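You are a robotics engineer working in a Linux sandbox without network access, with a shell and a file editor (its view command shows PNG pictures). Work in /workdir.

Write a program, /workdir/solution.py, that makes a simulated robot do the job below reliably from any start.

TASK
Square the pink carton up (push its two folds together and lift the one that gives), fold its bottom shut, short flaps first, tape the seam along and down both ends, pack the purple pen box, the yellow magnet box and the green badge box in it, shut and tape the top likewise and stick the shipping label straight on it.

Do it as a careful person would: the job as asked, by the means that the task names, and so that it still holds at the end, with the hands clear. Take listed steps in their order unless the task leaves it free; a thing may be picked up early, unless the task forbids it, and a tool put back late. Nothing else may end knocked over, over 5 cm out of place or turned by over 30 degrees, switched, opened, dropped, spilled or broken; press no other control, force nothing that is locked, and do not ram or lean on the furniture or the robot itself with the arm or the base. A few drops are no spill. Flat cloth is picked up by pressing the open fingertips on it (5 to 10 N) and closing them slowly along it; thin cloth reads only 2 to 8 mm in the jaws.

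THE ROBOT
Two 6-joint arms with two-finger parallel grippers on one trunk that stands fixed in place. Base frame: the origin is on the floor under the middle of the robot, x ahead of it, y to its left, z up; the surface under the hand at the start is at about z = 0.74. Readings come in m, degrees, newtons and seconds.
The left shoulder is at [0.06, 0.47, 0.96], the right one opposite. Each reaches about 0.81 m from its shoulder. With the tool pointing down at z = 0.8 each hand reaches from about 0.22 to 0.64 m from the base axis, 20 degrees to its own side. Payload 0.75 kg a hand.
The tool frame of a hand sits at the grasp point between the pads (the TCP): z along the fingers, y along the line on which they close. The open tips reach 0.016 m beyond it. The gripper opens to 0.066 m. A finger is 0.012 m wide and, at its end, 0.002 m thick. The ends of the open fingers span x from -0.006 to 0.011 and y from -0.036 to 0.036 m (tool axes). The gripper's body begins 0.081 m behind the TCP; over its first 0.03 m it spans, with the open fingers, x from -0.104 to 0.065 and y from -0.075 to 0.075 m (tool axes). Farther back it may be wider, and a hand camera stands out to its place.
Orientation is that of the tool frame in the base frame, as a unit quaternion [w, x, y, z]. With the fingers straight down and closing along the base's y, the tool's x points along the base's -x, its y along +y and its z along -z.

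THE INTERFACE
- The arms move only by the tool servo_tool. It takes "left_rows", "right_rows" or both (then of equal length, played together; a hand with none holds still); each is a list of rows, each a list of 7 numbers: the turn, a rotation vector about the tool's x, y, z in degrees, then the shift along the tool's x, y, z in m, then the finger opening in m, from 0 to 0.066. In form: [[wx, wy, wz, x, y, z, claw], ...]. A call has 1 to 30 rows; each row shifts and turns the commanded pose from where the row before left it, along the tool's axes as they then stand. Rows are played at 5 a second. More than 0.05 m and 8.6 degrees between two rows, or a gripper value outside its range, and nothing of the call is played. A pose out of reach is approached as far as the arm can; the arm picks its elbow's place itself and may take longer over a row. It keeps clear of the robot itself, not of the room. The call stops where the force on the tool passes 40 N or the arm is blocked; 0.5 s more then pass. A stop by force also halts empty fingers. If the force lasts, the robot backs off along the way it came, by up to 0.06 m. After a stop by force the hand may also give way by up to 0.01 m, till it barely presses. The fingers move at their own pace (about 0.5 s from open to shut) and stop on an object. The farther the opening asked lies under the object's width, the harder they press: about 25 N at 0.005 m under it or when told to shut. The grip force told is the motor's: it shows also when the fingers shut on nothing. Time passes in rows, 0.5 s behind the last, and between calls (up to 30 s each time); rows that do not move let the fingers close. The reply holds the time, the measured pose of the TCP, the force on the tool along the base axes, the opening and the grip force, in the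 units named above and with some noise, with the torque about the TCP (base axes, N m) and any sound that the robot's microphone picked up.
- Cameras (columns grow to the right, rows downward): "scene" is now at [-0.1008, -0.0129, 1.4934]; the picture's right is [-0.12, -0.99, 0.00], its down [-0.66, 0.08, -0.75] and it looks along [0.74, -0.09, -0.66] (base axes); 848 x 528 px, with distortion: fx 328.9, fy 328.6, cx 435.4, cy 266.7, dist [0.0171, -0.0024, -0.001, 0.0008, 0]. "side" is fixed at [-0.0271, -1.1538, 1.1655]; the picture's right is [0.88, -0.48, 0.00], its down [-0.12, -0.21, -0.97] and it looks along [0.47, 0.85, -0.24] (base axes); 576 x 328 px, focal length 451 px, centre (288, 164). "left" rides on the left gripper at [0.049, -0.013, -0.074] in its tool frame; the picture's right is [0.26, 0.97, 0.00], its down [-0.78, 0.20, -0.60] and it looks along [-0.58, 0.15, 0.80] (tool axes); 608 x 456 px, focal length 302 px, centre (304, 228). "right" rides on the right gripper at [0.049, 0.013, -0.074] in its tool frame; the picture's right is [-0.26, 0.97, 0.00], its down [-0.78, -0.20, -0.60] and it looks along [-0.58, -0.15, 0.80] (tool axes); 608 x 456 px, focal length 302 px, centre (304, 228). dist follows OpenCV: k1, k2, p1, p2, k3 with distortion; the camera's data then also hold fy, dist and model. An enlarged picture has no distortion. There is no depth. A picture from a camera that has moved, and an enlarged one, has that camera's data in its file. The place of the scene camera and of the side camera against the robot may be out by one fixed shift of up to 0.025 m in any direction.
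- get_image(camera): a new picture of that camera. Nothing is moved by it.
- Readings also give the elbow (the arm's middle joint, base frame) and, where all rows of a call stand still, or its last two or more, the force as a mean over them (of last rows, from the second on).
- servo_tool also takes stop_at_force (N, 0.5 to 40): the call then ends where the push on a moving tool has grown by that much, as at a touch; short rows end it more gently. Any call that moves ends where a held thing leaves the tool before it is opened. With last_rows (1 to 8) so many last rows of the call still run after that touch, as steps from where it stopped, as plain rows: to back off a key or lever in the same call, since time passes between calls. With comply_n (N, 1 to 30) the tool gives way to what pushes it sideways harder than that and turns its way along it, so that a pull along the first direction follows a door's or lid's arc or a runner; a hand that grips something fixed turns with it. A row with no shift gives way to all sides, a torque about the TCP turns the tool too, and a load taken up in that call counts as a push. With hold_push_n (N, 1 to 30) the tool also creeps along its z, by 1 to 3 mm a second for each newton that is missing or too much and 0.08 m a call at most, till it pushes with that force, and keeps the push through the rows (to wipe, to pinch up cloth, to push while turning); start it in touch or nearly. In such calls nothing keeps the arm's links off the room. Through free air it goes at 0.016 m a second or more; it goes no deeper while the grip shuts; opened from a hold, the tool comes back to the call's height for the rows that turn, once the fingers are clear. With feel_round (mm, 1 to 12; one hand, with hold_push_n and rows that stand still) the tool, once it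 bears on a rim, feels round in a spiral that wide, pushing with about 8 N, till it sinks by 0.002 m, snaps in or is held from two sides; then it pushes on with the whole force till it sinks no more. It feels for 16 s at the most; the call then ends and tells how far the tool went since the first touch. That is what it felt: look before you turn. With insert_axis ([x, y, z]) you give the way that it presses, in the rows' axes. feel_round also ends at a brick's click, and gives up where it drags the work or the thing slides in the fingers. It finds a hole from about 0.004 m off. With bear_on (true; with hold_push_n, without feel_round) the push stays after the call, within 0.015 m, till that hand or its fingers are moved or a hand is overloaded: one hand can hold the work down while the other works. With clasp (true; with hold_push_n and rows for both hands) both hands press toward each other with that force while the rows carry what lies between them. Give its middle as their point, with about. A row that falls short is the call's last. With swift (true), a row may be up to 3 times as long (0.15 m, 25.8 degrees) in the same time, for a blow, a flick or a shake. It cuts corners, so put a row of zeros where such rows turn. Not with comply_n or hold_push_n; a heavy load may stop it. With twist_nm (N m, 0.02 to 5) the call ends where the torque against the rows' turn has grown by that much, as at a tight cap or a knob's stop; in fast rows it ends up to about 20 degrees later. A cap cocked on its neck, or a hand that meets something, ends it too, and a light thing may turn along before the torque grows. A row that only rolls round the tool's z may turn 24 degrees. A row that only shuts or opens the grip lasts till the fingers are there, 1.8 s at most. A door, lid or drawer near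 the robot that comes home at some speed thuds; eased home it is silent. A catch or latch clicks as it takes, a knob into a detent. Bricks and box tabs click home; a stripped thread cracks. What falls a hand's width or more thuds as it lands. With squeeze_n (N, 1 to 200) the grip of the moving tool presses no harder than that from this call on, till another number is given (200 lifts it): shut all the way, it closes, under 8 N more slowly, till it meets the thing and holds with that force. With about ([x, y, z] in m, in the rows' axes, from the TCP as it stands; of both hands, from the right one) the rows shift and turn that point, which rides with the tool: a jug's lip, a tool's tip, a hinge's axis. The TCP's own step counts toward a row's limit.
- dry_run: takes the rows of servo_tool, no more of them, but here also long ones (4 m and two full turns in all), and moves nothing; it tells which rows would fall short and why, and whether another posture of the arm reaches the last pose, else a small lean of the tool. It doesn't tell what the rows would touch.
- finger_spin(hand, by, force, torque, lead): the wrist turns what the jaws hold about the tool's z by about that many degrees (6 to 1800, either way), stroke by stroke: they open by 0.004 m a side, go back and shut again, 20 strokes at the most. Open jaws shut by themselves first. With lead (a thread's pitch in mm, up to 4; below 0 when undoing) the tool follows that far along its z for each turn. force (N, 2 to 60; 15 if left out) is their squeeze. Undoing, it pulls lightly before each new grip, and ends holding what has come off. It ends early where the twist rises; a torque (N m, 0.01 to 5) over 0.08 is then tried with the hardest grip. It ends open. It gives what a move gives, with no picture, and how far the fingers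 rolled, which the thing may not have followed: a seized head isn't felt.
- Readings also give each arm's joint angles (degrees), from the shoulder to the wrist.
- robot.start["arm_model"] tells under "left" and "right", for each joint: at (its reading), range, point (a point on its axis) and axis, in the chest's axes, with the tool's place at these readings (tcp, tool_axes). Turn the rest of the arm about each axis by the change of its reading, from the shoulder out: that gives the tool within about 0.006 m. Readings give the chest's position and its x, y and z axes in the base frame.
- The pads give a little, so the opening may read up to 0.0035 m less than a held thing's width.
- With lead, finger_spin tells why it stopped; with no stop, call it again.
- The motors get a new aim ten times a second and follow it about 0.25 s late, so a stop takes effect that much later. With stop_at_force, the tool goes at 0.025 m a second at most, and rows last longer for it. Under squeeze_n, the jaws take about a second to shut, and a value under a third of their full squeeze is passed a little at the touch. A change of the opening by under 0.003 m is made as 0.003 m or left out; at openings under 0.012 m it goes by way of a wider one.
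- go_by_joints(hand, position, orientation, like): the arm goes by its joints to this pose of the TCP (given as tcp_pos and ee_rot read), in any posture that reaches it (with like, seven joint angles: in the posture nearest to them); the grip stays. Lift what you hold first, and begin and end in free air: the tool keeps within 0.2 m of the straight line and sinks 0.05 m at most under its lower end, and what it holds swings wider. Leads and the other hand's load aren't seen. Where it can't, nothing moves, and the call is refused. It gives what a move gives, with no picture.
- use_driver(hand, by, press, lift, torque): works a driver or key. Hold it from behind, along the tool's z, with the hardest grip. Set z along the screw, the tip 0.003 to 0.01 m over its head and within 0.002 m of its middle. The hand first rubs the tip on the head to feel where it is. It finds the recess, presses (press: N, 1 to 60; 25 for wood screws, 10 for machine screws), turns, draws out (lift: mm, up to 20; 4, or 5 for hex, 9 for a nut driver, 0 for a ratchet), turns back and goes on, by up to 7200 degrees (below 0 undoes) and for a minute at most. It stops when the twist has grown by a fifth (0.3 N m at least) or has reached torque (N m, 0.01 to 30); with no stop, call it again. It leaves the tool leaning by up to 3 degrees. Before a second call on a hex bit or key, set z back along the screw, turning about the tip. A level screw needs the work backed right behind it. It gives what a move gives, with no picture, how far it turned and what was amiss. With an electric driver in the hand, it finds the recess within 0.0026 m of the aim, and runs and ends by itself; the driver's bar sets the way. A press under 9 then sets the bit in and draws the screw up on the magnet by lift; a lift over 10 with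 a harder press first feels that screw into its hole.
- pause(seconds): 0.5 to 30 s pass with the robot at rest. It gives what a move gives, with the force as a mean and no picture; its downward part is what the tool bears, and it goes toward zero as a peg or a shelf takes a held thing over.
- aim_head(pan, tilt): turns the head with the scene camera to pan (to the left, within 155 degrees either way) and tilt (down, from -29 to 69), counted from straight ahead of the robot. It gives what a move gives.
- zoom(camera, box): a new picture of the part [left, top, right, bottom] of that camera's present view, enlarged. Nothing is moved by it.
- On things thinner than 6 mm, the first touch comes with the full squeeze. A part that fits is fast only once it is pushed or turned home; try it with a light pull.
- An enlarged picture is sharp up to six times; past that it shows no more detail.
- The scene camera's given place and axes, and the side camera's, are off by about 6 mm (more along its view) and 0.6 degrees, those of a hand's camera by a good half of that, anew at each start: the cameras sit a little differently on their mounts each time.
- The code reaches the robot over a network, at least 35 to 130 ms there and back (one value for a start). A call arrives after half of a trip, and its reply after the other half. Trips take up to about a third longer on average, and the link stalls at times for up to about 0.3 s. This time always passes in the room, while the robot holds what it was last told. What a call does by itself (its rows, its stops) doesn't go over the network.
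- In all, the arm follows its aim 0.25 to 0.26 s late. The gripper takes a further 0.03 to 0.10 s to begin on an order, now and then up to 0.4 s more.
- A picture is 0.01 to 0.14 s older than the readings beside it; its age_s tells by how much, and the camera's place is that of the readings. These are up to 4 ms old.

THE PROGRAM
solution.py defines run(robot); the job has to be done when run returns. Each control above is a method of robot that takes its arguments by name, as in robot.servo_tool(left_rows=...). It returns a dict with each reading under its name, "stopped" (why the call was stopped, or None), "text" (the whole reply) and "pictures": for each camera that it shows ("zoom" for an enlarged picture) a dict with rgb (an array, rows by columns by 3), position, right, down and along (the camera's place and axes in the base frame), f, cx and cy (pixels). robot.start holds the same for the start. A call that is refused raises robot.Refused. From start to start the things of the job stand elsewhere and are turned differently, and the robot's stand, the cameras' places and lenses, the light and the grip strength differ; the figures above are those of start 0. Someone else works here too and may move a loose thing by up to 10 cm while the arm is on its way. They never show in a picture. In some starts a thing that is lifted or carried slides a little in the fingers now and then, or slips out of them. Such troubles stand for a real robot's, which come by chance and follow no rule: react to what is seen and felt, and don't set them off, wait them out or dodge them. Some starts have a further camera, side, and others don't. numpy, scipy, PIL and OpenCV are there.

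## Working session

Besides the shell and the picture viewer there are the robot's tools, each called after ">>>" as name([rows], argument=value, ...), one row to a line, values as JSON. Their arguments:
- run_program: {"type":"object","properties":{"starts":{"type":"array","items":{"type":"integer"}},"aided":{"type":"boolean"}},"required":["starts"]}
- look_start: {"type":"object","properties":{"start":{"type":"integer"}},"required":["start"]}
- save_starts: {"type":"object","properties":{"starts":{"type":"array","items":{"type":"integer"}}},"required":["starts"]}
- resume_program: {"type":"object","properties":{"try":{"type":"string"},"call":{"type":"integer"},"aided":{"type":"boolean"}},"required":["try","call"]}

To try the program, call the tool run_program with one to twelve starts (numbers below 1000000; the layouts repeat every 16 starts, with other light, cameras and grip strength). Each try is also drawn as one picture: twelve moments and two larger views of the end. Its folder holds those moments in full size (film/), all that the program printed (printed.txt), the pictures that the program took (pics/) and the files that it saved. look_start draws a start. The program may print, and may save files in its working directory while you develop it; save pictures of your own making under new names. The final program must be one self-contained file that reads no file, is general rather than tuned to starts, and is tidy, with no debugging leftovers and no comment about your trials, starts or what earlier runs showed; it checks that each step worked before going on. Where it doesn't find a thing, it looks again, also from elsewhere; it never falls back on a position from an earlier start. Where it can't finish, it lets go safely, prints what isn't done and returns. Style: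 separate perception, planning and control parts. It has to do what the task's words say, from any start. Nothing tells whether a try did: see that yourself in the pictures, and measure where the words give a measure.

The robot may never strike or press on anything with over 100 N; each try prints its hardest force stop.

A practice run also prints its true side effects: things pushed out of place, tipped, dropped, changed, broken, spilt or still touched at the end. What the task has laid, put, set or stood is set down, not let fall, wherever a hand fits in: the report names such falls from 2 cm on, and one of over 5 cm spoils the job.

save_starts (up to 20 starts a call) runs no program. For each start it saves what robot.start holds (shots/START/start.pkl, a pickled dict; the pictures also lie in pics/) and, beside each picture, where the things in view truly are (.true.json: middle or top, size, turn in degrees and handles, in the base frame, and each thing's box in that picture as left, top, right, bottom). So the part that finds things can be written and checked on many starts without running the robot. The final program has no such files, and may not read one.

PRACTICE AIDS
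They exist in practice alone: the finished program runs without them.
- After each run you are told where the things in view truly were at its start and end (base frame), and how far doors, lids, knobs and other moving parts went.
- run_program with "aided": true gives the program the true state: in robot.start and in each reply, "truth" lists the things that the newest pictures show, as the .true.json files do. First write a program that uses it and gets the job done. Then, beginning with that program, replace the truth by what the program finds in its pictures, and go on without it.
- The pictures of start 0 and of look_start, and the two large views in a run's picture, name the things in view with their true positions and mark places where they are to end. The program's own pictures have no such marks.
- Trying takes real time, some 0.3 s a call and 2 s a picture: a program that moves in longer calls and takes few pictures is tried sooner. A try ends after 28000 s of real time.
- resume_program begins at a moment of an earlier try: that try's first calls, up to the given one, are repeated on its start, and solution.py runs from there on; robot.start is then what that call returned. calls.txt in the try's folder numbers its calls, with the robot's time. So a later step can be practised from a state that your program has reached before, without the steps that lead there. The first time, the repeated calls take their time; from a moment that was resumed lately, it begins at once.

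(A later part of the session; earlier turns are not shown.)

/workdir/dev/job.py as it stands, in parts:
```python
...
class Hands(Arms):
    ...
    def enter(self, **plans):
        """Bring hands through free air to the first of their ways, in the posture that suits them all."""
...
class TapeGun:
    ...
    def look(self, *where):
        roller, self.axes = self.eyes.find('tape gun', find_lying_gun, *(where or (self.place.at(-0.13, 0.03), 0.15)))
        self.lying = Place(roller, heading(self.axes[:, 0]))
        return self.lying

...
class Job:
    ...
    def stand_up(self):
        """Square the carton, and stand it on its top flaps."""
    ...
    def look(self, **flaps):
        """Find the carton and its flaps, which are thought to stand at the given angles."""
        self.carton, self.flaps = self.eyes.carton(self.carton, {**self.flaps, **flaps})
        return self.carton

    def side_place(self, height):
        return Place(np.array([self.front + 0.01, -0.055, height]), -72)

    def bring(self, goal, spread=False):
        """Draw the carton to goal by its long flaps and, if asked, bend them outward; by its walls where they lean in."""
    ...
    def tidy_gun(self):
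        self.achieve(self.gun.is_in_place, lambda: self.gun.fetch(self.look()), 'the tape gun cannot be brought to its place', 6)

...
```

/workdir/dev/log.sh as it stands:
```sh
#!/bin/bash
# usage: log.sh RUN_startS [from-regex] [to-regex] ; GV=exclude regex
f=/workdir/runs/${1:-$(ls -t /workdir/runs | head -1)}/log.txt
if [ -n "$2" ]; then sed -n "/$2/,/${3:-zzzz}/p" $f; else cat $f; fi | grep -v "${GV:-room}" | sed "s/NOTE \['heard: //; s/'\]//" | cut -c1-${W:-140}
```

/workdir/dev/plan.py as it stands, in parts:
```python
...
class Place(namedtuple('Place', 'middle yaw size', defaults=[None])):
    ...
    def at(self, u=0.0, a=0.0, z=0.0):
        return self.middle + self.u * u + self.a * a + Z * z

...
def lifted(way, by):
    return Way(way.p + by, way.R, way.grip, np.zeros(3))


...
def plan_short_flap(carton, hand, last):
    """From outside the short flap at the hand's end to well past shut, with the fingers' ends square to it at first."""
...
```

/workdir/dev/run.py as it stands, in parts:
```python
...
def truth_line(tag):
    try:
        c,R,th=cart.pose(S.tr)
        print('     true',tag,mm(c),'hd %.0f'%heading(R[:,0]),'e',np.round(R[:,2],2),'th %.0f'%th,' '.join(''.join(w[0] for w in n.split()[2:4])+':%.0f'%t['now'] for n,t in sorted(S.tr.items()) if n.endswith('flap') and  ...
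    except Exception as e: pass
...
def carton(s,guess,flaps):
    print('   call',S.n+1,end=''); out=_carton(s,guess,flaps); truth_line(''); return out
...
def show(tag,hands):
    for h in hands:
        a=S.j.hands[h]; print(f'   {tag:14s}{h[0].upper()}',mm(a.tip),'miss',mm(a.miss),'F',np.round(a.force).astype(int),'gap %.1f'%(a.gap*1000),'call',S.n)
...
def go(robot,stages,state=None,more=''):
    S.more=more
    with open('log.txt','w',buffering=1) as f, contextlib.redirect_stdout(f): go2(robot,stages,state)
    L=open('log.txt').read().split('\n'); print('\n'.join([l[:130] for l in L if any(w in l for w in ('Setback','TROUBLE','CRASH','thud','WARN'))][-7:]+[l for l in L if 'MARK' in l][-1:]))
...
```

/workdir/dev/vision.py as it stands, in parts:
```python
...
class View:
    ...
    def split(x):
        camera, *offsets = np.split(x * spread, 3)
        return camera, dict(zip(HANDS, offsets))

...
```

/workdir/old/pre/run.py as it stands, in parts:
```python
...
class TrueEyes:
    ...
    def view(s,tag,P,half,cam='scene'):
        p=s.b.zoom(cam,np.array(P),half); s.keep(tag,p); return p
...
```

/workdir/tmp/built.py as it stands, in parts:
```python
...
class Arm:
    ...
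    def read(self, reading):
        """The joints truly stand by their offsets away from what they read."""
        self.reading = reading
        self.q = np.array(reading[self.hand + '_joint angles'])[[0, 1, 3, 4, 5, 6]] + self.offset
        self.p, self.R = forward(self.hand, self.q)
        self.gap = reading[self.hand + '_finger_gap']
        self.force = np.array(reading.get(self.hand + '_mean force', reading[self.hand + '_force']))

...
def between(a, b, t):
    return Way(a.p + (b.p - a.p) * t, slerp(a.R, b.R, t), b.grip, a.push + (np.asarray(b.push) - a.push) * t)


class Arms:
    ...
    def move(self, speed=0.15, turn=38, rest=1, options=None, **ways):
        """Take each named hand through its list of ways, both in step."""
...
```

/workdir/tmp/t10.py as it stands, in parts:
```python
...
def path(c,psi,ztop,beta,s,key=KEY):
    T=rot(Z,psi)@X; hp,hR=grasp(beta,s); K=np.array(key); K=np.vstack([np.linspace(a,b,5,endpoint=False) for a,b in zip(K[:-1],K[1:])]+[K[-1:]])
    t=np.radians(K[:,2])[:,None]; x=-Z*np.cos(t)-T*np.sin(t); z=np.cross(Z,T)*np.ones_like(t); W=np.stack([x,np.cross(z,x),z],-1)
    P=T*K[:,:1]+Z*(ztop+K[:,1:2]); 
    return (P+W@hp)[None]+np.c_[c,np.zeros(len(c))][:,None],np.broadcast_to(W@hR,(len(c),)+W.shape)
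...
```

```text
truly, at the start (base frame, m): pink carton middle [0.47, -0.105, 0.742], turned -90.0 degrees; purple pen box middle [0.453, 0.189, 0.755], turned 16.0 degrees; pink carton inside top [0.425, -0.105, 0.828], turned -90.0 degrees; yellow magnet box middle [0.379, 0.06, 0.756], turned 91.0 degrees; green badge box middle [0.477, 0.059, 0.758], turned 7.0 degrees; shipping label middle [0.6, 0.12, 0.815], turned -90.0 degrees; pink carton back bottom flap middle [0.376, -0.275, 0.752], turned to 0.0 degrees (shut 90.0, open 0.0); pink carton front bottom flap middle [0.376, -0.105, 0.742], turned to 0.0 degrees (shut 90.0, open 0.0); pink carton left bottom flap middle [0.38, -0.07, 0.749], turned to 0.0 degrees (shut 90.0, open 0.0); pink carton back wall middle [0.47, -0.275, 0.752], turned to 178.0 degrees (shut 90.0, open 0.0); pink carton right bottom flap middle [0.38, -0.31, 0.745], turned to -0.0 degrees (shut 90.0, open 0.0); pink carton left wall middle [0.47, -0.07, 0.749], turned to 2.0 degrees (shut 90.0, open 0.0); pink carton right wall middle [0.47, -0.31, 0.745], turned to 2.0 degrees (shut 90.0, open 0.0); pink carton back top flap middle [0.564, -0.275, 0.752], turned to 0.0 degrees (shut 90.0, open 0.0); pink carton front top flap middle [0.564, -0.105, 0.742], turned to 0.0 degrees (shut 90.0, open 0.0); pink carton left top flap middle [0.56, -0.07, 0.749], turned to 0.0 degrees (shut 90.0, open 0.0)
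truly, at the end (base frame, m): pink carton middle [0.375, -0.191, 0.792], turned 158.0 degrees; purple pen box middle [0.356, -0.134, 0.762], turned -23.0 degrees; pink carton inside top [0.407, -0.11, 0.748], turned 158.0 degrees; yellow magnet box middle [0.363, -0.056, 0.763], turned 158.0 degrees; green badge box middle [0.431, -0.082, 0.764], turned -21.0 degrees; shipping label middle [0.386, -0.145, 0.845], turned -112.0 degrees; teal tape gun middle [0.498, -0.508, 0.769], turned 12.0 degrees; pink carton front top flap middle [0.391, -0.151, 0.843], turned to 90.2 degrees (shut 90.0, open 0.0); pink carton left top flap middle [0.476, -0.14, 0.835], turned to 96.0 degrees (shut 90.0, open 0.0)
truly, parts that move: pink carton back bottom flap turns from 90 (shut) to 0 (open) degrees: 0 at the start, -42.1 to 90.4 on the way, 90 at the end; pink carton front bottom flap turns from 90 (shut) to 0 (open) degrees: 0 at the start, -38.5 to 90.3 on the way, 90 at the end; pink carton left bottom flap turns from 90 (shut) to 0 (open) degrees: 0 at the start, 0 to 149.5 on the way, 89.7 at the end; pink carton back wall turns from 90 (shut) to 0 (open) degrees: 178 at the start, 45 to 178 on the way, 92.3 at the end; pink carton right bottom flap turns from 90 (shut) to 0 (open) degrees: -0 at the start, -0 to 158.6 on the way, 89.7 at the end; pink carton left wall turns from 90 (shut) to 0 (open) degrees: 2 at the start, 2 to 135 on the way, 87.7 at the end; pink carton right wall turns from 90 (shut) to 0 (open) degrees: 2 at the start, 2 to 135 on the way, 87.7 at the end; pink carton back top flap turns from 90 (shut) to 0 (open) degrees: 0 at the start, -44 to 90.3 on the way, 90.2 at the end
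MARK tidy_gun call 527 t 930

start 80: the program ran to its end; ended at 1094 s after 602 calls; force stops 0; side effects: none; picture: runs/129_start80/film.png
truly, at the start (base frame, m): purple pen box middle [0.449, 0.227, 0.755], turned 104.0 degrees; pink carton inside top [0.44, -0.108, 0.828], turned -94.0 degrees; yellow magnet box middle [0.347, 0.117, 0.756], turned 147.0 degrees; green badge box middle [0.484, 0.087, 0.758], turned -165.0 degrees; shipping label middle [0.653, 0.113, 0.815], turned -112.0 degrees; pink carton left bottom flap middle [0.397, -0.069, 0.749], turned to 0.0 degrees (shut 90.0, open 0.0); pink carton front bottom flap middle [0.39, -0.104, 0.742], turned to 0.0 degrees (shut 90.0, open 0.0); pink carton back bottom flap middle [0.379, -0.274, 0.752], turned to 0.0 degrees (shut 90.0, open 0.0); pink carton left wall middle [0.486, -0.076, 0.749], turned to 2.0 degrees (shut 90.0, open 0.0); pink carton right bottom flap middle [0.38, -0.309, 0.745], turned to -0.0 degrees (shut 90.0, open 0.0); pink carton back wall middle [0.473, -0.28, 0.752], turned to 178.0 degrees (shut 90.0, open 0.0); pink carton left top flap middle [0.576, -0.082, 0.749], turned to 0.0 degrees (shut 90.0, open 0.0); label feeder middle [0.677, 0.103, 0.777], turned -112.0 degrees; pink carton front top flap middle [0.578, -0.117, 0.742], turned to 0.0 degrees (shut 90.0, open 0.0); pink carton back top flap middle [0.566, -0.286, 0.752], turned to 0.0 degrees (shut 90.0, open 0.0)
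truly, at the end (base frame, m): pink carton middle [0.373, -0.174, 0.792], turned 153.0 degrees; purple pen box middle [0.363, -0.114, 0.762], turned 151.0 degrees; pink carton inside top [0.413, -0.097, 0.748], turned 153.0 degrees; yellow magnet box middle [0.378, -0.038, 0.763], turned 153.0 degrees; green badge box middle [0.442, -0.071, 0.764], turned 153.0 degrees; shipping label middle [0.39, -0.132, 0.845], turned -118.0 degrees; teal tape gun middle [0.499, -0.509, 0.769], turned 12.0 degrees; pink carton front top flap middle [0.393, -0.136, 0.843], turned to 90.2 degrees (shut 90.0, open 0.0); pink carton left top flap middle [0.48, -0.133, 0.834], turned to 96.5 degrees (shut 90.0, open 0.0)
truly, parts that move: pink carton left bottom flap turns from 90 (shut) to 0 (open) degrees: 0 at the start, 0 to 145.9 on the way, 89.7 at the end; pink carton front bottom flap turns from 90 (shut) to 0 (open) degrees: 0 at the start, -40.9 to 90.3 on the way, 90 at the end; pink carton back bottom flap turns from 90 (shut) to 0 (open) degrees: 0 at the start, -41 to 90.4 on the way, 90 at the end; pink carton left wall turns from 90 (shut) to 0 (open) degrees: 2 at the start, 2 to 135 on the way, 87.7 at the end; pink carton right bottom flap turns from 90 (shut) to 0 (open) degrees: -0 at the start, -0 to 158.6 on the way, 89.7 at the end; pink carton back wall turns from 90 (shut) to 0 (open) degrees: 178 at the start, 45 to 178 on the way, 92.3 at the end; pink carton left top flap turns from 90 (shut) to 0 (open) degrees: 0 at the start, 0 to 158.2 on the way, 96.5 at the end; pink carton front top flap turns from 90 (shut) to 0 (open) degrees: 0 at the start, -41.7 to 90.4 on the way, 90.2 at the end
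Setback: stopped in row 12 (right hand): the held thing left the tool; the commanded pose is now the measured one
MARK tidy_gun call 602 t 1094

start 81: the program ran to its end; ended at 966 s after 507 calls; force stops 0; side effects: none; picture: runs/129_start81/film.png
truly, at the start (base frame, m): pink carton middle [0.478, -0.124, 0.742], turned -86.0 degrees; purple pen box middle [0.491, 0.112, 0.755], turned 60.0 degrees; pink carton inside top [0.434, -0.128, 0.828], turned -86.0 degrees; yellow magnet box middle [0.359, 0.086, 0.756], turned -30.0 degrees; green badge box middle [0.531, 0.241, 0.758], turned -95.0 degrees; shipping label middle [0.6, 0.12, 0.815], turned -90.0 degrees; pink carton left bottom flap middle [0.386, -0.096, 0.749], turned to 0.0 degrees (shut 90.0, open 0.0); pink carton front bottom flap middle [0.384, -0.131, 0.742], turned to 0.0 degrees (shut 90.0, open 0.0); pink carton left wall middle [0.475, -0.089, 0.749], turned to 2.0 degrees (shut 90.0, open 0.0); pink carton back bottom flap middle [0.397, -0.301, 0.752], turned to 0.0 degrees (shut 90.0, open 0.0); pink carton right bottom flap middle [0.404, -0.336, 0.745], turned to -0.0 degrees (shut 90.0, open 0.0); pink carton back wall middle [0.491, -0.294, 0.752], turned to 178.0 degrees (shut 90.0, open 0.0); pink carton left top flap middle [0.565, -0.082, 0.749], turned to 0.0 degrees (shut 90.0, open 0.0); pink carton front top flap middle [0.572, -0.117, 0.742], turned to 0.0 degrees (shut 90.0, open 0.0); pink carton back top flap middle [0.585, -0.286, 0.752], turned to 0.0 degrees (shut 90.0, open 0.0); label feeder middle [0.626, 0.12, 0.777], turned -90.0 degrees
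truly, at the end (base frame, m): pink carton middle [0.374, -0.181, 0.792], turned 160.0 degrees; purple pen box middle [0.354, -0.128, 0.762], turned 159.0 degrees; pink carton inside top [0.404, -0.1, 0.748], turned 160.0 degrees; yellow magnet box middle [0.359, -0.046, 0.763], turned -21.0 degrees; green badge box middle [0.429, -0.072, 0.764], turned -23.0 degrees; shipping label middle [0.386, -0.133, 0.845], turned -110.0 degrees; teal tape gun middle [0.491, -0.511, 0.769], turned 9.0 degrees; pink carton front top flap middle [0.389, -0.14, 0.843], turned to 90.2 degrees (shut 90.0, open 0.0)
truly, parts that move: pink carton left bottom flap turns from 90 (shut) to 0 (open) degrees: 0 at the start, 0 to 141.7 on the way, 89.7 at the end; pink carton front bottom flap turns from 90 (shut) to 0 (open) degrees: 0 at the start, -36.6 to 90.3 on the way, 90 at the end; pink carton left wall turns from 90 (shut) to 0 (open) degrees: 2 at the start, 2 to 135 on the way, 88.6 at the end; pink carton back bottom flap turns from 90 (shut) to 0 (open) degrees: 0 at the start, -42.4 to 90.5 on the way, 90 at the end; pink carton right bottom flap turns from 90 (shut) to 0 (open) degrees: -0 at the start, -0 to 159 on the way, 89.7 at the end; pink carton back wall turns from 90 (shut) to 0 (open) degrees: 178 at the start, 45 to 178 on the way, 91.4 at the end; pink carton left top flap turns from 90 (shut) to 0 (open) degrees: 0 at the start, -0.1 to 157.6 on the way, 96.1 at the end; pink carton front top flap turns from 90 (shut) to 0 (open) degrees: 0 at the start, -39.8 to 90.5 on the way, 90.2 at the end
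/workdir/dev/cart.py:17: UserWarning: Optimal rotation is not uniquely or poorly defined for the given sets of vectors.
  R=Rot.align_vectors(B-B.mean(0),A-A.mean(0))[0].as_matrix(); c=B.mean(0)-R@A.mean(0)
MARK tidy_gun call 507 t 965

start 82: the program ran to its end; ended at 954 s after 528 calls; force stops 0; side effects: none; picture: runs/129_start82/film.png
truly, at the start (base frame, m): pink carton middle [0.447, -0.128, 0.742], turned -69.0 degrees; purple pen box middle [0.521, 0.229, 0.755], turned 178.0 degrees; pink carton inside top [0.405, -0.144, 0.828], turned -69.0 degrees; yellow magnet box middle [0.361, 0.128, 0.756], turned 84.0 degrees; green badge box middle [0.489, 0.113, 0.758], turned -65.0 degrees; shipping label middle [0.627, 0.129, 0.815], turned -97.0 degrees; pink carton left bottom flap middle [0.35, -0.127, 0.749], turned to 0.0 degrees (shut 90.0, open 0.0); pink carton front bottom flap middle [0.359, -0.161, 0.742], turned to 0.0 degrees (shut 90.0, open 0.0); pink carton left wall middle [0.434, -0.095, 0.749], turned to 2.0 degrees (shut 90.0, open 0.0); pink carton back bottom flap middle [0.42, -0.32, 0.752], turned to 0.0 degrees (shut 90.0, open 0.0); pink carton left top flap middle [0.518, -0.063, 0.749], turned to 0.0 degrees (shut 90.0, open 0.0); pink carton back wall middle [0.507, -0.287, 0.752], turned to 178.0 degrees (shut 90.0, open 0.0); pink carton right bottom flap middle [0.436, -0.352, 0.745], turned to -0.0 degrees (shut 90.0, open 0.0); pink carton front top flap middle [0.534, -0.094, 0.742], turned to 0.0 degrees (shut 90.0, open 0.0); pink carton right wall middle [0.52, -0.32, 0.745], turned to 2.0 degrees (shut 90.0, open 0.0); label feeder middle [0.653, 0.126, 0.777], turned -97.0 degrees
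truly, at the end (base frame, m): pink carton middle [0.371, -0.183, 0.792], turned 156.0 degrees; purple pen box middle [0.356, -0.127, 0.762], turned 156.0 degrees; pink carton inside top [0.406, -0.103, 0.748], turned 156.0 degrees; yellow magnet box middle [0.362, -0.047, 0.763], turned 156.0 degrees; green badge box middle [0.431, -0.077, 0.764], turned -25.0 degrees; shipping label middle [0.387, -0.136, 0.845], turned -113.0 degrees; teal tape gun middle [0.488, -0.512, 0.769], turned 10.0 degrees; pink carton front top flap middle [0.388, -0.143, 0.843], turned to 90.1 degrees (shut 90.0, open 0.0); pink carton left top flap middle [0.475, -0.135, 0.835], turned to 94.9 degrees (shut 90.0, open 0.0)
truly, parts that move: pink carton left bottom flap turns from 90 (shut) to 0 (open) degrees: 0 at the start, 0 to 145.3 on the way, 89.7 at the end; pink carton front bottom flap turns from 90 (shut) to 0 (open) degrees: 0 at the start, -38.9 to 90.3 on the way, 90 at the end; pink carton left wall turns from 90 (shut) to 0 (open) degrees: 2 at the start, 2 to 135 on the way, 87.7 at the end; pink carton back bottom flap turns from 90 (shut) to 0 (open) degrees: 0 at the start, -42.5 to 90.4 on the way, 90 at the end; pink carton left top flap turns from 90 (shut) to 0 (open) degrees: 0 at the start, 0 to 155.6 on the way, 94.9 at the end; pink carton back wall turns from 90 (shut) to 0 (open) degrees: 178 at the start, 45 to 178 on the way, 92.3 at the end; pink carton right bottom flap turns from 90 (shut) to 0 (open) degrees: -0 at the start, -0 to 157.7 on the way, 89.7 at the end; pink carton front top flap turns from 90 (shut) to 0 (open) degrees: 0 at the start, -42.7 to 90.4 on the way, 90.1 at the end
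MARK tidy_gun call 528 t 953

start 83: the program ran to its end; ended at 941 s after 522 calls; force stops 0; side effects: none; picture: runs/129_start83/film.png
truly, at the start (base frame, m): pink carton middle [0.503, -0.128, 0.742], turned -87.0 degrees; purple pen box middle [0.416, 0.164, 0.755], turned -177.0 degrees; pink carton inside top [0.458, -0.13, 0.828], turned -87.0 degrees; yellow magnet box middle [0.366, 0.046, 0.756], turned -11.0 degrees; green badge box middle [0.477, 0.062, 0.758], turned -46.0 degrees; shipping label middle [0.653, 0.085, 0.815], turned -119.0 degrees; pink carton front bottom flap middle [0.409, -0.132, 0.742], turned to 0.0 degrees (shut 90.0, open 0.0); pink carton left bottom flap middle [0.411, -0.097, 0.749], turned to 0.0 degrees (shut 90.0, open 0.0); pink carton back bottom flap middle [0.417, -0.302, 0.752], turned to 0.0 degrees (shut 90.0, open 0.0); pink carton left wall middle [0.501, -0.093, 0.749], turned to 2.0 degrees (shut 90.0, open 0.0); pink carton right bottom flap middle [0.423, -0.337, 0.745], turned to -0.0 degrees (shut 90.0, open 0.0); pink carton back wall middle [0.511, -0.297, 0.752], turned to 178.0 degrees (shut 90.0, open 0.0); pink carton right wall middle [0.513, -0.333, 0.745], turned to 2.0 degrees (shut 90.0, open 0.0); pink carton left top flap middle [0.591, -0.088, 0.749], turned to 0.0 degrees (shut 90.0, open 0.0); pink carton front top flap middle [0.597, -0.123, 0.742], turned to 0.0 degrees (shut 90.0, open 0.0); pink carton back top flap middle [0.605, -0.293, 0.752], turned to 0.0 degrees (shut 90.0, open 0.0)
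truly, at the end (base frame, m): pink carton middle [0.376, -0.167, 0.792], turned 163.0 degrees; purple pen box middle [0.354, -0.108, 0.762], turned 163.0 degrees; pink carton inside top [0.402, -0.084, 0.748], turned 163.0 degrees; yellow magnet box middle [0.356, -0.032, 0.763], turned -18.0 degrees; green badge box middle [0.423, -0.053, 0.764], turned -15.0 degrees; shipping label middle [0.388, -0.121, 0.845], turned -107.0 degrees; teal tape gun middle [0.489, -0.511, 0.769], turned 10.0 degrees; pink carton front top flap middle [0.389, -0.126, 0.843], turned to 90.3 degrees (shut 90.0, open 0.0)
truly, parts that move: pink carton front bottom flap turns from 90 (shut) to 0 (open) degrees: 0 at the start, -38.1 to 90.3 on the way, 90 at the end; pink carton left bottom flap turns from 90 (shut) to 0 (open) degrees: 0 at the start, 0 to 148.1 on the way, 89.7 at the end; pink carton back bottom flap turns from 90 (shut) to 0 (open) degrees: 0 at the start, -42.1 to 90.4 on the way, 90 at the end; pink carton left wall turns from 90 (shut) to 0 (open) degrees: 2 at the start, 2 to 135 on the way, 87.7 at the end; pink carton right bottom flap turns from 90 (shut) to 0 (open) degrees: -0 at the start, -0 to 158.6 on the way, 89.7 at the end; pink carton back wall turns from 90 (shut) to 0 (open) degrees: 178 at the start, 45 to 178 on the way, 92.3 at the end; pink carton right wall turns from 90 (shut) to 0 (open) degrees: 2 at the start, 2 to 135 on the way, 87.7 at the end; pink carton left top flap turns from 90 (shut) to 0 (open) degrees: 0 at the start, 0 to 158.6 on the way, 96.8 at the end
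/workdir/dev/cart.py:17: UserWarning: Optimal rotation is not uniquely or poorly defined for the given sets of vectors.
  R=Rot.align_vectors(B-B.mean(0),A-A.mean(0))[0].as_matrix(); c=B.mean(0)-R@A.mean(0)
MARK tidy_gun call 522 t 941

start 84: the program ran to its end; ended at 1063 s after 577 calls; force stops 0; side effects: none; picture: runs/129_start84/film.png
truly, at the start (base frame, m): pink carton middle [0.41, -0.113, 0.742], turned -78.0 degrees; purple pen box middle [0.503, 0.227, 0.755], turned -177.0 degrees; pink carton inside top [0.366, -0.122, 0.828], turned -78.0 degrees; yellow magnet box middle [0.338, 0.079, 0.756], turned 107.0 degrees; green badge box middle [0.449, 0.088, 0.758], turned -108.0 degrees; shipping label middle [0.609, 0.097, 0.815], turned -92.0 degrees; pink carton left bottom flap middle [0.315, -0.096, 0.749], turned to 0.0 degrees (shut 90.0, open 0.0); pink carton front bottom flap middle [0.318, -0.132, 0.742], turned to 0.0 degrees (shut 90.0, open 0.0); pink carton left wall middle [0.403, -0.078, 0.749], turned to 2.0 degrees (shut 90.0, open 0.0); pink carton left top flap middle [0.491, -0.06, 0.749], turned to 0.0 degrees (shut 90.0, open 0.0); pink carton front top flap middle [0.502, -0.094, 0.742], turned to 0.0 degrees (shut 90.0, open 0.0); pink carton back bottom flap middle [0.352, -0.298, 0.752], turned to 0.0 degrees (shut 90.0, open 0.0); label feeder middle [0.635, 0.096, 0.777], turned -92.0 degrees; pink carton back wall middle [0.444, -0.279, 0.752], turned to 178.0 degrees (shut 90.0, open 0.0); pink carton right bottom flap middle [0.363, -0.332, 0.745], turned to -0.0 degrees (shut 90.0, open 0.0); pink carton right wall middle [0.451, -0.314, 0.745], turned to 2.0 degrees (shut 90.0, open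 0.0)
truly, at the end (base frame, m): pink carton middle [0.364, -0.188, 0.792], turned 156.0 degrees; purple pen box middle [0.348, -0.13, 0.762], turned 155.0 degrees; pink carton inside top [0.399, -0.108, 0.748], turned 156.0 degrees; yellow magnet box middle [0.357, -0.051, 0.763], turned 157.0 degrees; green badge box middle [0.426, -0.079, 0.764], turned -24.0 degrees; shipping label middle [0.379, -0.141, 0.845], turned -113.0 degrees; teal tape gun middle [0.495, -0.513, 0.769], turned 9.0 degrees; pink carton front top flap middle [0.381, -0.148, 0.843], turned to 90.2 degrees (shut 90.0, open 0.0); pink carton left top flap middle [0.467, -0.14, 0.834], turned to 96.4 degrees (shut 90.0, open 0.0)
truly, parts that move: pink carton left bottom flap turns from 90 (shut) to 0 (open) degrees: 0 at the start, 0 to 145.9 on the way, 89.7 at the end; pink carton front bottom flap turns from 90 (shut) to 0 (open) degrees: 0 at the start, -37.9 to 90.3 on the way, 90 at the end; pink carton left wall turns from 90 (shut) to 0 (open) degrees: 2 at the start, 2 to 135 on the way, 87.7 at the end; pink carton left top flap turns from 90 (shut) to 0 (open) degrees: 0 at the start, -0.1 to 157.9 on the way, 96.4 at the end; pink carton front top flap turns from 90 (shut) to 0 (open) degrees: 0 at the start, -42.2 to 90.4 on the way, 90.2 at the end; pink carton back bottom flap turns from 90 (shut) to 0 (open) degrees: 0 at the start, -41.4 to 90.4 on the way, 90 at the end; pink carton back wall turns from 90 (shut) to 0 (open) degrees: 178 at the start, 45 to 178 on the way, 92.3 at the end; pink carton right bottom flap turns from 90 (shut) to 0 (open) degrees: -0 at the start, -0 to 159 on the way, 89.7 at the end
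Setback: the tape gun has slid in the fingers
MARK tidy_gun call 577 t 1062
```

```bash
cd /workdir; dev/log.sh 129_start76 "MARK stand_up" | grep -v "bear" | head -70 | cut -c1-130
```

```text
MARK stand_up call 162 t 212
   call 163   carton [0.005] [445. -53.] [-71.  87.   1.   0.  -0.  -0.]
     true  [440 -53 876] hd -71 e [-0. -0.  1.] th 87 
   tape 00000000000000000000000000000000000000000000000000000000
   call 165   carton [0.005] [445. -52.] [-71.  87.   1.   0.  -0.  -0.]
     true  [440 -53 876] hd -71 e [-0. -0.  1.] th 87 
   gun misfit [0.17] [ 0.698 -0.49   0.769] [0. 0. 1.]
   call 167   carton [0.005] [445. -52.] [-71.  87.   1.   0.  -0.  -0.]
     true  [440 -53 876] hd -71 e [-0. -0.  1.] th 87 
   flaps pinched L [501  42 985] miss [-1  0 -4] F [-1  1  0] gap 2.9 call 173
   flaps pinched R [337 -15 985] miss [-3  0 -4] F [1 2 0] gap 2.9 call 173
   call 180   carton [0.007] [439. -58.] [-71.  85. -19. -19.  -0.  -1.]
     true  [435 -59 876] hd -71 e [-0. -0.  1.] th 85 fb:-18
   short flaps   L [423  38 899] miss [13 13 10] F [-4  6  8] gap 25.0 call 185
   short flaps   R [ 478 -150  905] miss [ 10 -10  16] F [-8 -3 15] gap 25.0 call 185
   call 190   carton [0.095, 0.175, 0.208, 0.141, 0.084, 0.018] [ 502. -101.] [-163.   65.  -11.   29.    0.   85.]
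     true  [ 499 -100  876] hd 17 e [ 0. -0.  1.] th 62 fb:-13
Setback: a short flap has stayed open
     true setback call 191 [ 499 -100  876] hd 17 e [ 0. -0.  1.] th 62 fb:-13
   call 194   carton [0.02] [ 502. -101.] [ 17.  66.  30. -11.  -8.   0.]
     true  [ 499 -100  876] hd 17 e [ 0. -0.  1.] th 62 fb:-13
   tape 00000000000000000000000000000000000000000000000000000000
   call 196   carton [0.023] [ 502. -101.] [ 17.  67.  29. -11. -12.   0.]
     true  [ 499 -100  876] hd 17 e [ 0. -0.  1.] th 62 fb:-13
   gun misfit [0.18] [ 0.697 -0.489  0.769] [0. 0. 1.]
   call 198   carton [0.017] [ 502. -101.] [ 17.  65.  29. -12. -12.   0.]
     true  [ 499 -100  876] hd 17 e [ 0. -0.  1.] th 62 fb:-13
   call 212   carton [0.029] [ 440. -126.] [-25.  54. -13. -13.  13.   3.]
     true  [ 433 -125  876] hd -24 e [-0. -0.  1.] th 52 fb:-13
   flaps pinched L [416  -6 982] miss [-3  0 -6] F [0 0 1] gap 0.0 call 218
   flaps pinched R [ 333 -188  986] miss [-1  1 -1] F [1 0 2] gap 4.2 call 218
Setback: the fingers have missed a flap
     true setback call 219 [ 425 -125  879] hd -24 e [-0.02 -0.04  1.  ] th 58 bb:-16 fb:-16
   call 226   carton [0.017] [ 426. -132.] [-21.  59. -15. -15.  13.   2.]
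     true  [ 422 -131  876] hd -21 e [0. 0. 1.] th 57 fb:-16
   flaps pinched L [390 -16 989] miss [-7 -5  2] F [-1 -1 10] gap 6.3 call 232
   flaps pinched R [ 324 -202  985] miss [-1  2 -2] F [1 1 1] gap 2.7 call 232
   call 238   carton [0.011] [ 421. -123.] [-28.  66. -19. -16.  13.   0.]
     true  [ 417 -123  876] hd -28 e [ 0. -0.  1.] th 67 fb:-15
MARK work call 238 t 366
   first flap    L [455 -43 957] miss [-4 -6 -1] F [-2  1  2] gap 40.1 call 244
   first flap    R [ 384 -149  911] miss [ -6 -10 -20] F [-3 -2  0] gap 39.9 call 244
   call 245   carton [0.08] [417. -91.] [-24.  42.  -6.  86.  17.   4.]
     true  [399 -89 876] hd -24 e [-0.  0.  1.] th 37 bb:-14 fb:-9
Setback: the carton has slid away from the hand
     true setback call 246 [399 -89 876] hd -24 e [0. 0. 1.] th 37 bb:-14 fb:-9
   call 253   carton [0.016] [403. -85.] [-28.  51. -13.  86.  18.   1.]
     true  [398 -85 876] hd -28 e [-0.  0.  1.] th 50 fb:-10
   tape 00000000000000000000000000000000000000000000000000000000
   call 255   carton [0.018] [404. -85.] [-28.  51. -12.  50.  18.   2.]
     true  [398 -85 876] hd -28 e [-0.  0.  1.] th 50 fb:-10
   gun misfit [0.17] [ 0.698 -0.489  0.769] [0. 0. 1.]
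   call 257   carton [0.017] [404. -85.] [-28.  51. -12.  50.  18.   1.]
     true  [398 -85 876] hd -28 e [-0.  0.  1.] th 50 fb:-10
   call 271   carton [0.044] [ 406. -132.] [-26.  52. -13.  50.  17.   7.]
     true  [ 396 -128  876] hd -24 e [0. 0. 1.] th 48 bb:-14 fb:-10
   call 285   carton [0.091, 0.086, 0.089, 0.079] [ 387. -246.] [-36.  73. -24.  50.  17.  18.]
     true  [ 392 -220  876] hd -22 e [0. 0. 1.] th 60 bb:-14 fb:-10
Setback: the left arm does not reach its work
     true setback call 286 [ 392 -220  876] hd -22 e [0. 0. 1.] th 60 bb:-14 fb:-10
   call 289   carton [0.077] [ 384. -245.] [-36.  72. -25.  50.  17.  17.]
     true  [ 392 -220  876] hd -22 e [0. 0. 1.] th 60 bb:-14 fb:-10
Setback: the left arm does not reach its work
     true setback call 290 [ 392 -220  876] hd -22 e [0. 0. 1.] th 60 bb:-14 fb:-10
   call 293   carton [0.068] [ 388. -242.] [-33.  71. -21.  50.  80.  15.]
     true  [ 392 -220  876] hd -22 e [0. 0. 1.] th 60 bb:-14 fb:-10
Setback: the carton cannot be drawn into place
     true setback call 294 [ 392 -220  876] hd -22 e [0. 0. 1.] th 60 bb:-14 fb:-10
   call 297   carton [0.061] [ 387. -239.] [-32.  70. -20.  53.  70.  12.]
     true  [ 392 -220  876] hd -22 e [0. 0. 1.] th 60 bb:-14 fb:-10
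```

```bash
cd /workdir; dev/log.sh 129_start77 "MARK long " | grep -v "bear\|true\|  carton" | head -34 | cut -c1-130; echo ======; grep -B3 -A60 -m1 "STOP\|^Setback" runs/129_start75/log.txt | grep -v "bear\|true\|  carton\|room" | cut -c1-130 | head -36
```

```text
MARK long call 223 t 351
   gun misfit [0.19] [ 0.651 -0.496  0.769] [0. 0. 1.]
   gun misfit [0.19] [ 0.651 -0.496  0.769] [0. 0. 1.]
   gun gripped   R [ 457 -486  750] miss [0 0 1] F [0 0 5] gap 23.0 call 230
   STOP call 233 stopped in row 8 (right hand): the held thing left the tool; the commanded pose is now the measured one
Setback: stopped in row 8 (right hand): the held thing left the tool; the commanded pose is now the measured one
   tape 00000000000000000000000000000000000000000000000000000000
   gun misfit [1.67, 1.31, 1.22, 1.2, 2.32, 1.3] [ 0.785 -0.048  0.769] [0. 0. 1.]
Setback: the tape gun lies out of reach
   gun misfit [1.65, 1.32, 1.19, 1.21, 2.52, 1.35] [ 0.785 -0.048  0.769] [0. 0. 1.]
Setback: the tape gun lies out of reach
   gun misfit [1.67, 1.29, 1.19, 1.21, 2.48, 1.33] [ 0.784 -0.047  0.769] [0. 0. 1.]
Setback: the tape gun lies out of reach
   gun misfit [1.65, 1.26, 1.2, 1.21, 2.35, 1.3] [ 0.784 -0.048  0.769] [0. 0. 1.]
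Setback: the tape gun lies out of reach
   gun misfit [1.63, 1.29, 1.22, 1.21, 2.51, 1.33] [ 0.785 -0.047  0.769] [0. 0. 1.]
Setback: the tape gun lies out of reach
   gun misfit [1.65, 1.28, 1.18, 1.2, 2.37, 1.34] [ 0.784 -0.048  0.769] [0. 0. 1.]
Setback: the tape gun lies out of reach
   gun misfit [1.66, 1.27, 1.22, 1.21, 2.5, 1.33] [ 0.785 -0.048  0.769] [0. 0. 1.]
Setback: the tape gun cannot be brought to its place
   tape 00000000000000000000000000000000000000000000000000000000
   gun misfit [1.67, 1.3, 1.21, 1.23, 2.42, 1.32] [ 0.784 -0.047  0.769] [0. 0. 1.]
Setback: the tape gun lies out of reach
   gun misfit [1.67, 1.27, 1.19, 1.21, 2.37, 1.38] [ 0.787 -0.048  0.769] [0. 0. 1.]
Setback: the tape gun lies out of reach
   gun misfit [1.62, 1.27, 1.19, 1.21, 2.3, 1.36] [ 0.785 -0.048  0.769] [0. 0. 1.]
Setback: the tape gun lies out of reach
   gun misfit [1.64, 1.28, 1.19, 1.2, 2.51, 1.37] [ 0.783 -0.047  0.769] [0. 0. 1.]
Setback: the tape gun lies out of reach
   gun misfit [1.64, 1.3, 1.18, 1.22, 2.48, 1.3] [ 0.784 -0.048  0.769] [0. 0. 1.]
Setback: the tape gun lies out of reach
   gun misfit [1.7, 1.29, 1.21, 1.21, 2.3, 1.33] [ 0.784 -0.048  0.769] [0. 0. 1.]
Setback: the tape gun lies out of reach
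======
   roll (-0.136,-0.05,38.0,3.0) tw-23 miss [-11   5  -4] track [-3  0  3] F [-8  3 -6] gap 29.2 23N call 270 
   NOTE snap
   roll (-0.136,-0.05,33.0,3.0) tw-24 miss [-16   6  -2] track [-3  0  3] F [-10   2  -6] gap 29.2 23N call 271 
   STOP call 276 stopped in row 21 (right hand): the held thing left the tool; the commanded pose is now the measured one
   NOTE thud
Setback: stopped in row 21 (right hand): the held thing left the tool; the commanded pose is now the measured one
   tape aaaaaaaaaaaaaaaaaaaaaaaaaaaaaaaaaaaaaaaaaaaaaaaaaaaaaaaa
   tape 7dccccccccccb0000000
   tape ccccccccccc
   tape ccccccccccb000000000
   tape ccccccccccc
MARK seal call 288 t 466
   tape aaaaaaaaaaaaaaaaaaaaaaaaaaaaaaaaaaaaaaaaaaaaaaaaaaaaaaaa
   gun misfit [0.36, 0.42, 0.92, 0.79, 0.88, 1.0] [ 0.59  -0.382  0.892] [ 0.4 -0.9  0. ]
   gun fetched   R [ 593 -382  876] miss [0 3 2] F [1 0 1] gap 3.8 call 300
Setback: the fingers have missed the tape gun
   gun misfit [0.32, 0.3, 1.24, 1.07, 1.38, 1.21] [ 0.621 -0.43   0.752] [0.1 1.  0. ]
   STOP call 314 stopped in row 3 (right hand): the force on the tool passed its limit at 47 N (the readings are from after the st
Setback: stopped in row 3 (right hand): the force on the tool passed its limit at 47 N (the readings are from after the stop); the
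   gun misfit [0.32, 0.27, 1.28, 0.86, 1.39, 1.24] [ 0.626 -0.431  0.752] [0.1 1.  0. ]
   STOP call 326 stopped in row 4 (right hand): the force on the tool passed its limit at 40 N (the readings are from after the st
Setback: stopped in row 4 (right hand): the force on the tool passed its limit at 40 N (the readings are from after the stop); the
   gun misfit [0.3, 0.26, 1.31, 1.07, 1.41, 1.24] [ 0.625 -0.432  0.752] [0.1 1.  0. ]
   STOP call 340 stopped in row 3 (right hand): the force on the tool passed its limit at 42 N (the readings are from after the st
Setback: stopped in row 3 (right hand): the force on the tool passed its limit at 42 N (the readings are from after the stop); the
   gun misfit [0.3, 0.26, 1.34, 0.84, 1.56, 1.39] [ 0.633 -0.432  0.752] [0.1 1.  0. ]
   STOP call 354 stopped in row 3 (right hand): the force on the tool passed its limit at 50 N (the readings are from after the st
Setback: stopped in row 3 (right hand): the force on the tool passed its limit at 50 N (the readings are from after the stop); the
   gun misfit [1.75, 1.65, 1.51, 0.4, 0.8, 0.24] [ 0.59  -0.407  0.892] [ 0.4 -0.9  0. ]
   gun fetched   R [ 592 -404  873] miss [-2  4 -1] F [-1  0  0] gap 3.8 call 369
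Setback: the fingers have missed the tape gun
   gun misfit [0.36, 0.64, 0.82, 0.86, 0.88, 0.79] [ 0.56  -0.421  0.892] [ 0.4 -0.9  0. ]
Setback: the tape gun cannot be brought to its place
   tape aaaaaaaaaaaaaaaaaaaaaaaaaaaaaaaaaaaaaaaaaaaaaaaaaaaaaaaa
   gun misfit [0.36, 0.65, 0.84, 0.8, 0.83, 0.71] [ 0.56  -0.421  0.892] [ 0.4 -0.9  0. ]
   gun fetched   R [ 774 -520  769] miss [ 7 -3 13] F [-2  0  6] gap 40.9 call 392
```

```bash
cd /workdir; ls runs/129_start77/v2[3-5]*.pkl | xargs -n1 basename | tr '\n' ' '; ls runs/129_start75/v{29,30,31,32,38,39}*.pkl | xargs -n1 basename | tr '\n' ' '; grep "gun misfit" runs/129_start77/log.txt | sed -n 5,6p; cat tmp/pv.py | head -20
```

```text
v234.pkl v239.pkl v240.pkl v241.pkl v242.pkl v243.pkl v244.pkl v245.pkl v248.pkl v249.pkl v250.pkl v251.pkl v254.pkl v255.pkl v256.pkl v257.pkl v290.pkl v291.pkl v292.pkl v301.pkl v306.pkl v307.pkl v315.pkl v320.pkl v321.pkl v327.pkl v380.pkl v381.pkl v382.pkl v383.pkl v384.pkl v399.pkl    gun misfit [1.67, 1.31, 1.22, 1.2, 2.32, 1.3] [ 0.785 -0.048  0.769] [0. 0. 1.]
   gun misfit [1.65, 1.32, 1.19, 1.21, 2.52, 1.35] [ 0.785 -0.048  0.769] [0. 0. 1.]
import sys,pickle,cv2,numpy as np
W=int(sys.argv[2]); C=int(sys.argv[1]); ims=[]
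for f in sys.argv[3:]:
    d=pickle.load(open(f'/workdir/runs/{f}.pkl','rb')); a=d['pic']['rgb'][...,::-1]
    a=cv2.resize(a,(W,int(W*0.65)),interpolation=cv2.INTER_AREA).copy(); cv2.putText(a,f[-14:],(4,14),0,0.45,(0,255,255),1); ims.append(a)
while len(ims)%C: ims.append(ims[0]*0)
cv2.imwrite('/workdir/tmp/s.png',np.vstack([np.hstack(ims[i:i+C]) for i in range(0,len(ims),C)]))
```

```bash
cd /workdir; python3 tmp/pv.py 3 520 129_start77/v234 129_start77/v242 129_start75/v291 129_start75/v306 129_start75/v320 129_start75/v383
```

```text
(no output)
```

View /workdir/tmp/s.png

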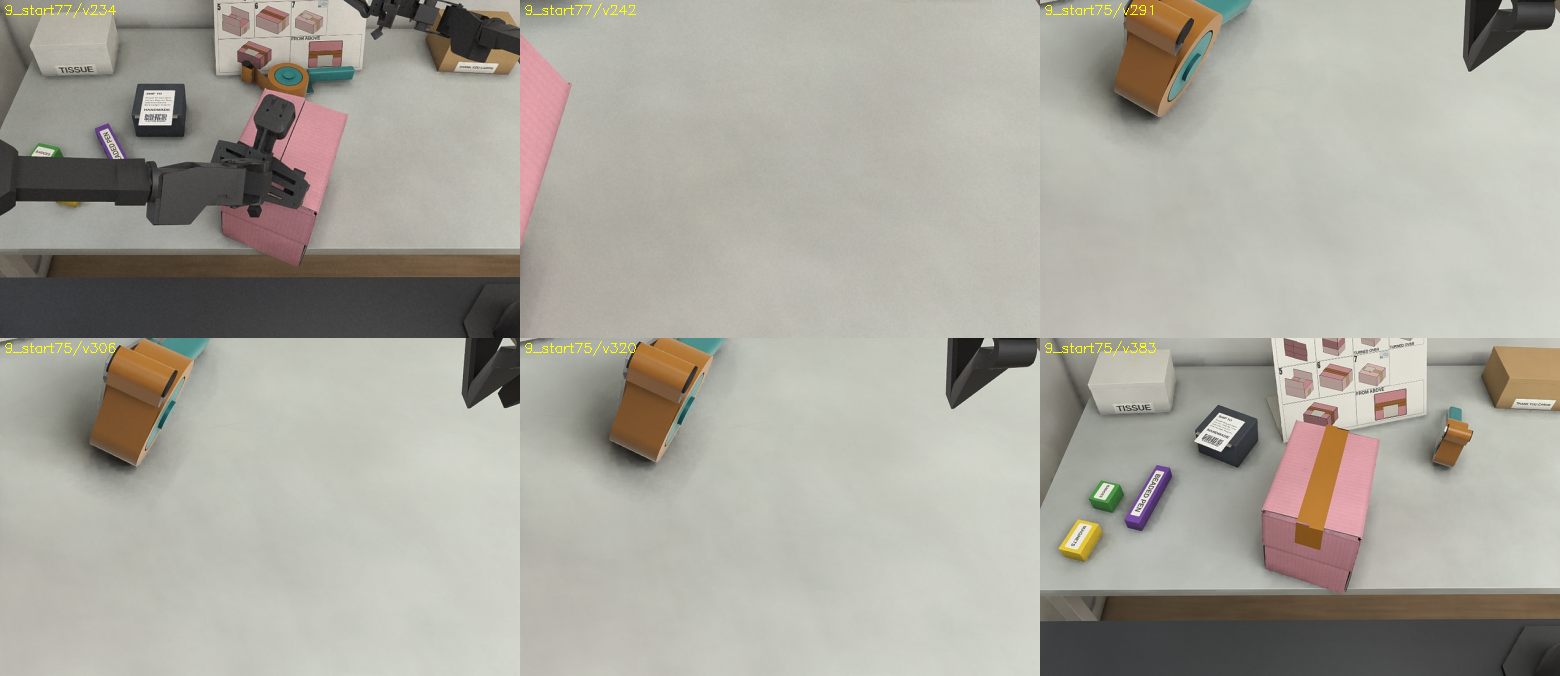

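```bash
cd /workdir; cat > tmp/st.py <<'E'
import re,glob,sys
for f in sorted(glob.glob('/workdir/runs/12[5-9]_*/log.txt')+glob.glob('/workdir/runs/13*_*/log.txt')):
    L=open(f).read().split('\n')
    k=next((i for i,l in enumerate(L) if 'short flaps   L' in l),None)
    if k is None or (len(sys.argv)>1 and not re.search(sys.argv[1],f)): continue
    car=lambda l:re.search(r'\] \[([^\]]*)\] \[([^\]]*)\]',l)
    b=next(car(l) for l in L[k::-1] if '  carton' in l); a=next(car(l) for l in L[k:] if '  carton' in l)
    g=lambda m:[float(x) for x in (m.group(1)+' '+m.group(2)).split()]
    b,a=g(b),g(a); mm=lambda l:re.search(r'miss (\[[^\]]*\]) F (\[[^\]]*\])',l).group(1).replace('  ',' ')
    print(f.split('/')[3][2:].replace('start',''),'th %.0f>%.0f'%(b[3],a[3]),'d %.0f %.0f yaw %.0f'%(a[0]-b[0],a[1]-b[1],a[2]-b[2]),mm(L[k]),mm(L[k+1]))
E
python3 tmp/st.py; grep -m3 "calibration\|roll offset" -A0 runs/129_start76/log.txt | cut -c1-330
```

```text
5_57 th 87>87 d -1 3 yaw 0 [3 0 7] [ 4 -6 2]
5_58 th 87>88 d -2 0 yaw 1 [5 5 5] [ 5 -3 4]
5_59 th 87>88 d -2 0 yaw 2 [3 3 4] [ 5 -4 4]
5_60 th 86>87 d 0 1 yaw 3 [2 2 6] [ 3 -1 4]
5_61 th 87>87 d 0 0 yaw 2 [1 1 5] [ 6 -4 2]
5_62 th 87>88 d 0 1 yaw 0 [2 3 3] [ 3 -1 5]
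5_63 th 87>88 d -1 2 yaw 3 [2 4 3] [ 6 -7 2]
5_64 th 86>87 d -1 3 yaw 3 [1 2 4] [ 1 -3 0]
6_54 th 86>89 d -5 -2 yaw 4 [4 4 4] [ 4 -2 5]
6_60 th 86>88 d 1 3 yaw 3 [2 3 5] [ 1 -2 1]
6_64 th 86>88 d -3 4 yaw 2 [3 2 8] [ 1 -1 1]
7_42 th 87>87 d 0 0 yaw 2 [1 2 5] [ 4 -5 3]
7_51 th 87>87 d -3 0 yaw 1 [5 3 7] [ 3 -4 3]
7_54 th 87>88 d -2 -2 yaw 2 [3 3 6] [ 4 -5 6]
8_65 th 86>88 d -1 4 yaw 3 [0 0 5] [ 1 -2 1]
8_66 th 87>87 d -1 2 yaw 0 [0 3 3] [ 5 -6 1]
8_67 th 87>88 d -3 2 yaw 2 [2 1 7] [5 0 6]
8_68 th 87>87 d 1 2 yaw 3 [3 2 5] [ 0 -2 0]
8_69 th 87>87 d -2 0 yaw 2 [3 2 6] [ 4 -5 2]
8_70 th 87>88 d -1 0 yaw 2 [5 4 6] [ 4 -3 3]
8_71 th 87>88 d -1 -1 yaw 2 [3 3 5] [ 5 -2 5]
8_72 th 87>87 d -1 2 yaw 1 [4 4 4] [ 4 -3 4]
9_73 th 87>87 d -1 4 yaw 1 [3 2 6] [ 4 -4 3]
9_74 th 87>87 d -3 2 yaw 2 [2 4 3] [ 5 -3 5]
9_75 th 87>88 d 0 1 yaw 3 [2 0 8] [5 1 5]
9_76 th 85>65 d 63 -43 yaw -92 [13 13 10] [ 10 -10 16]
9_77 th 86>88 d 0 2 yaw 3 [ 2 -3 9] [4 2 7]
9_78 th 87>88 d -2 0 yaw 2 [3 5 4] [ 4 -2 7]
9_79 th 87>88 d -1 4 yaw 1 [3 5 3] [ 4 -5 2]
9_80 th 86>87 d -2 2 yaw 3 [3 1 6] [ 4 -4 3]
9_81 th 86>88 d -1 4 yaw 3 [ 3 -3 11] [4 2 5]
9_82 th 86>88 d -1 4 yaw 4 [2 2 6] [2 2 5]
9_83 th 87>88 d -1 2 yaw 3 [4 2 6] [ 2 -3 3]
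9_84 th 87>87 d 0 3 yaw 0 [3 1 6] [ 4 -6 2]
   calibration 17 [-0.015  0.007  0.006  0.327 -0.073  0.652] {'left': array([-1.02 , -0.001, -0.279,  2.059,  0.51 ,  0.   ]), 'right': array([-0.668, -0.193,  0.523,  1.394, -1.63 ,  0.   ])}
--
   roll offset left 0.011 [12.  2. -2.] 3.5
--
   roll offset right 0.015 [-7.  3. -2.] 2.0
```

```bash
cd /workdir; cat > solution.py <<'E'
import sys; sys.path.insert(0,'/workdir/dev')
from run import *
def exp(j):
    hands=j.hands
    j.look(); j.eyes.view(j.carton.middle,0.18); j.look(); j.tidy_gun()
    j.bring(j.side_place(j.carton.middle[2]),True)
    ways={'left': plan_short_flap(j.carton,'left',148),'right': plan_short_flap(j.carton,'right',148)}
    hands.enter(**{hand: [lifted(w[0], Z * 0.04)] + w for hand, w in ways.items()})
    fine={h:[w[0]]+[between(a,b,t) for a,b in zip(w,w[1:]) for t in (0.5,1)] for h,w in ways.items()}
    for k in range(9):
        hands.move(**{h:w[k] for h,w in fine.items()},speed=0.06,turn=30,rest=0)
        show('k%d'%k,HANDS); j.eyes.view(j.carton.at(z=0.05),0.2); truth_line('')
def run(robot): go(robot,[exp],'/workdir/runs/129_start76/stand_up.pkl','')
E
```

```text
(no output)
```

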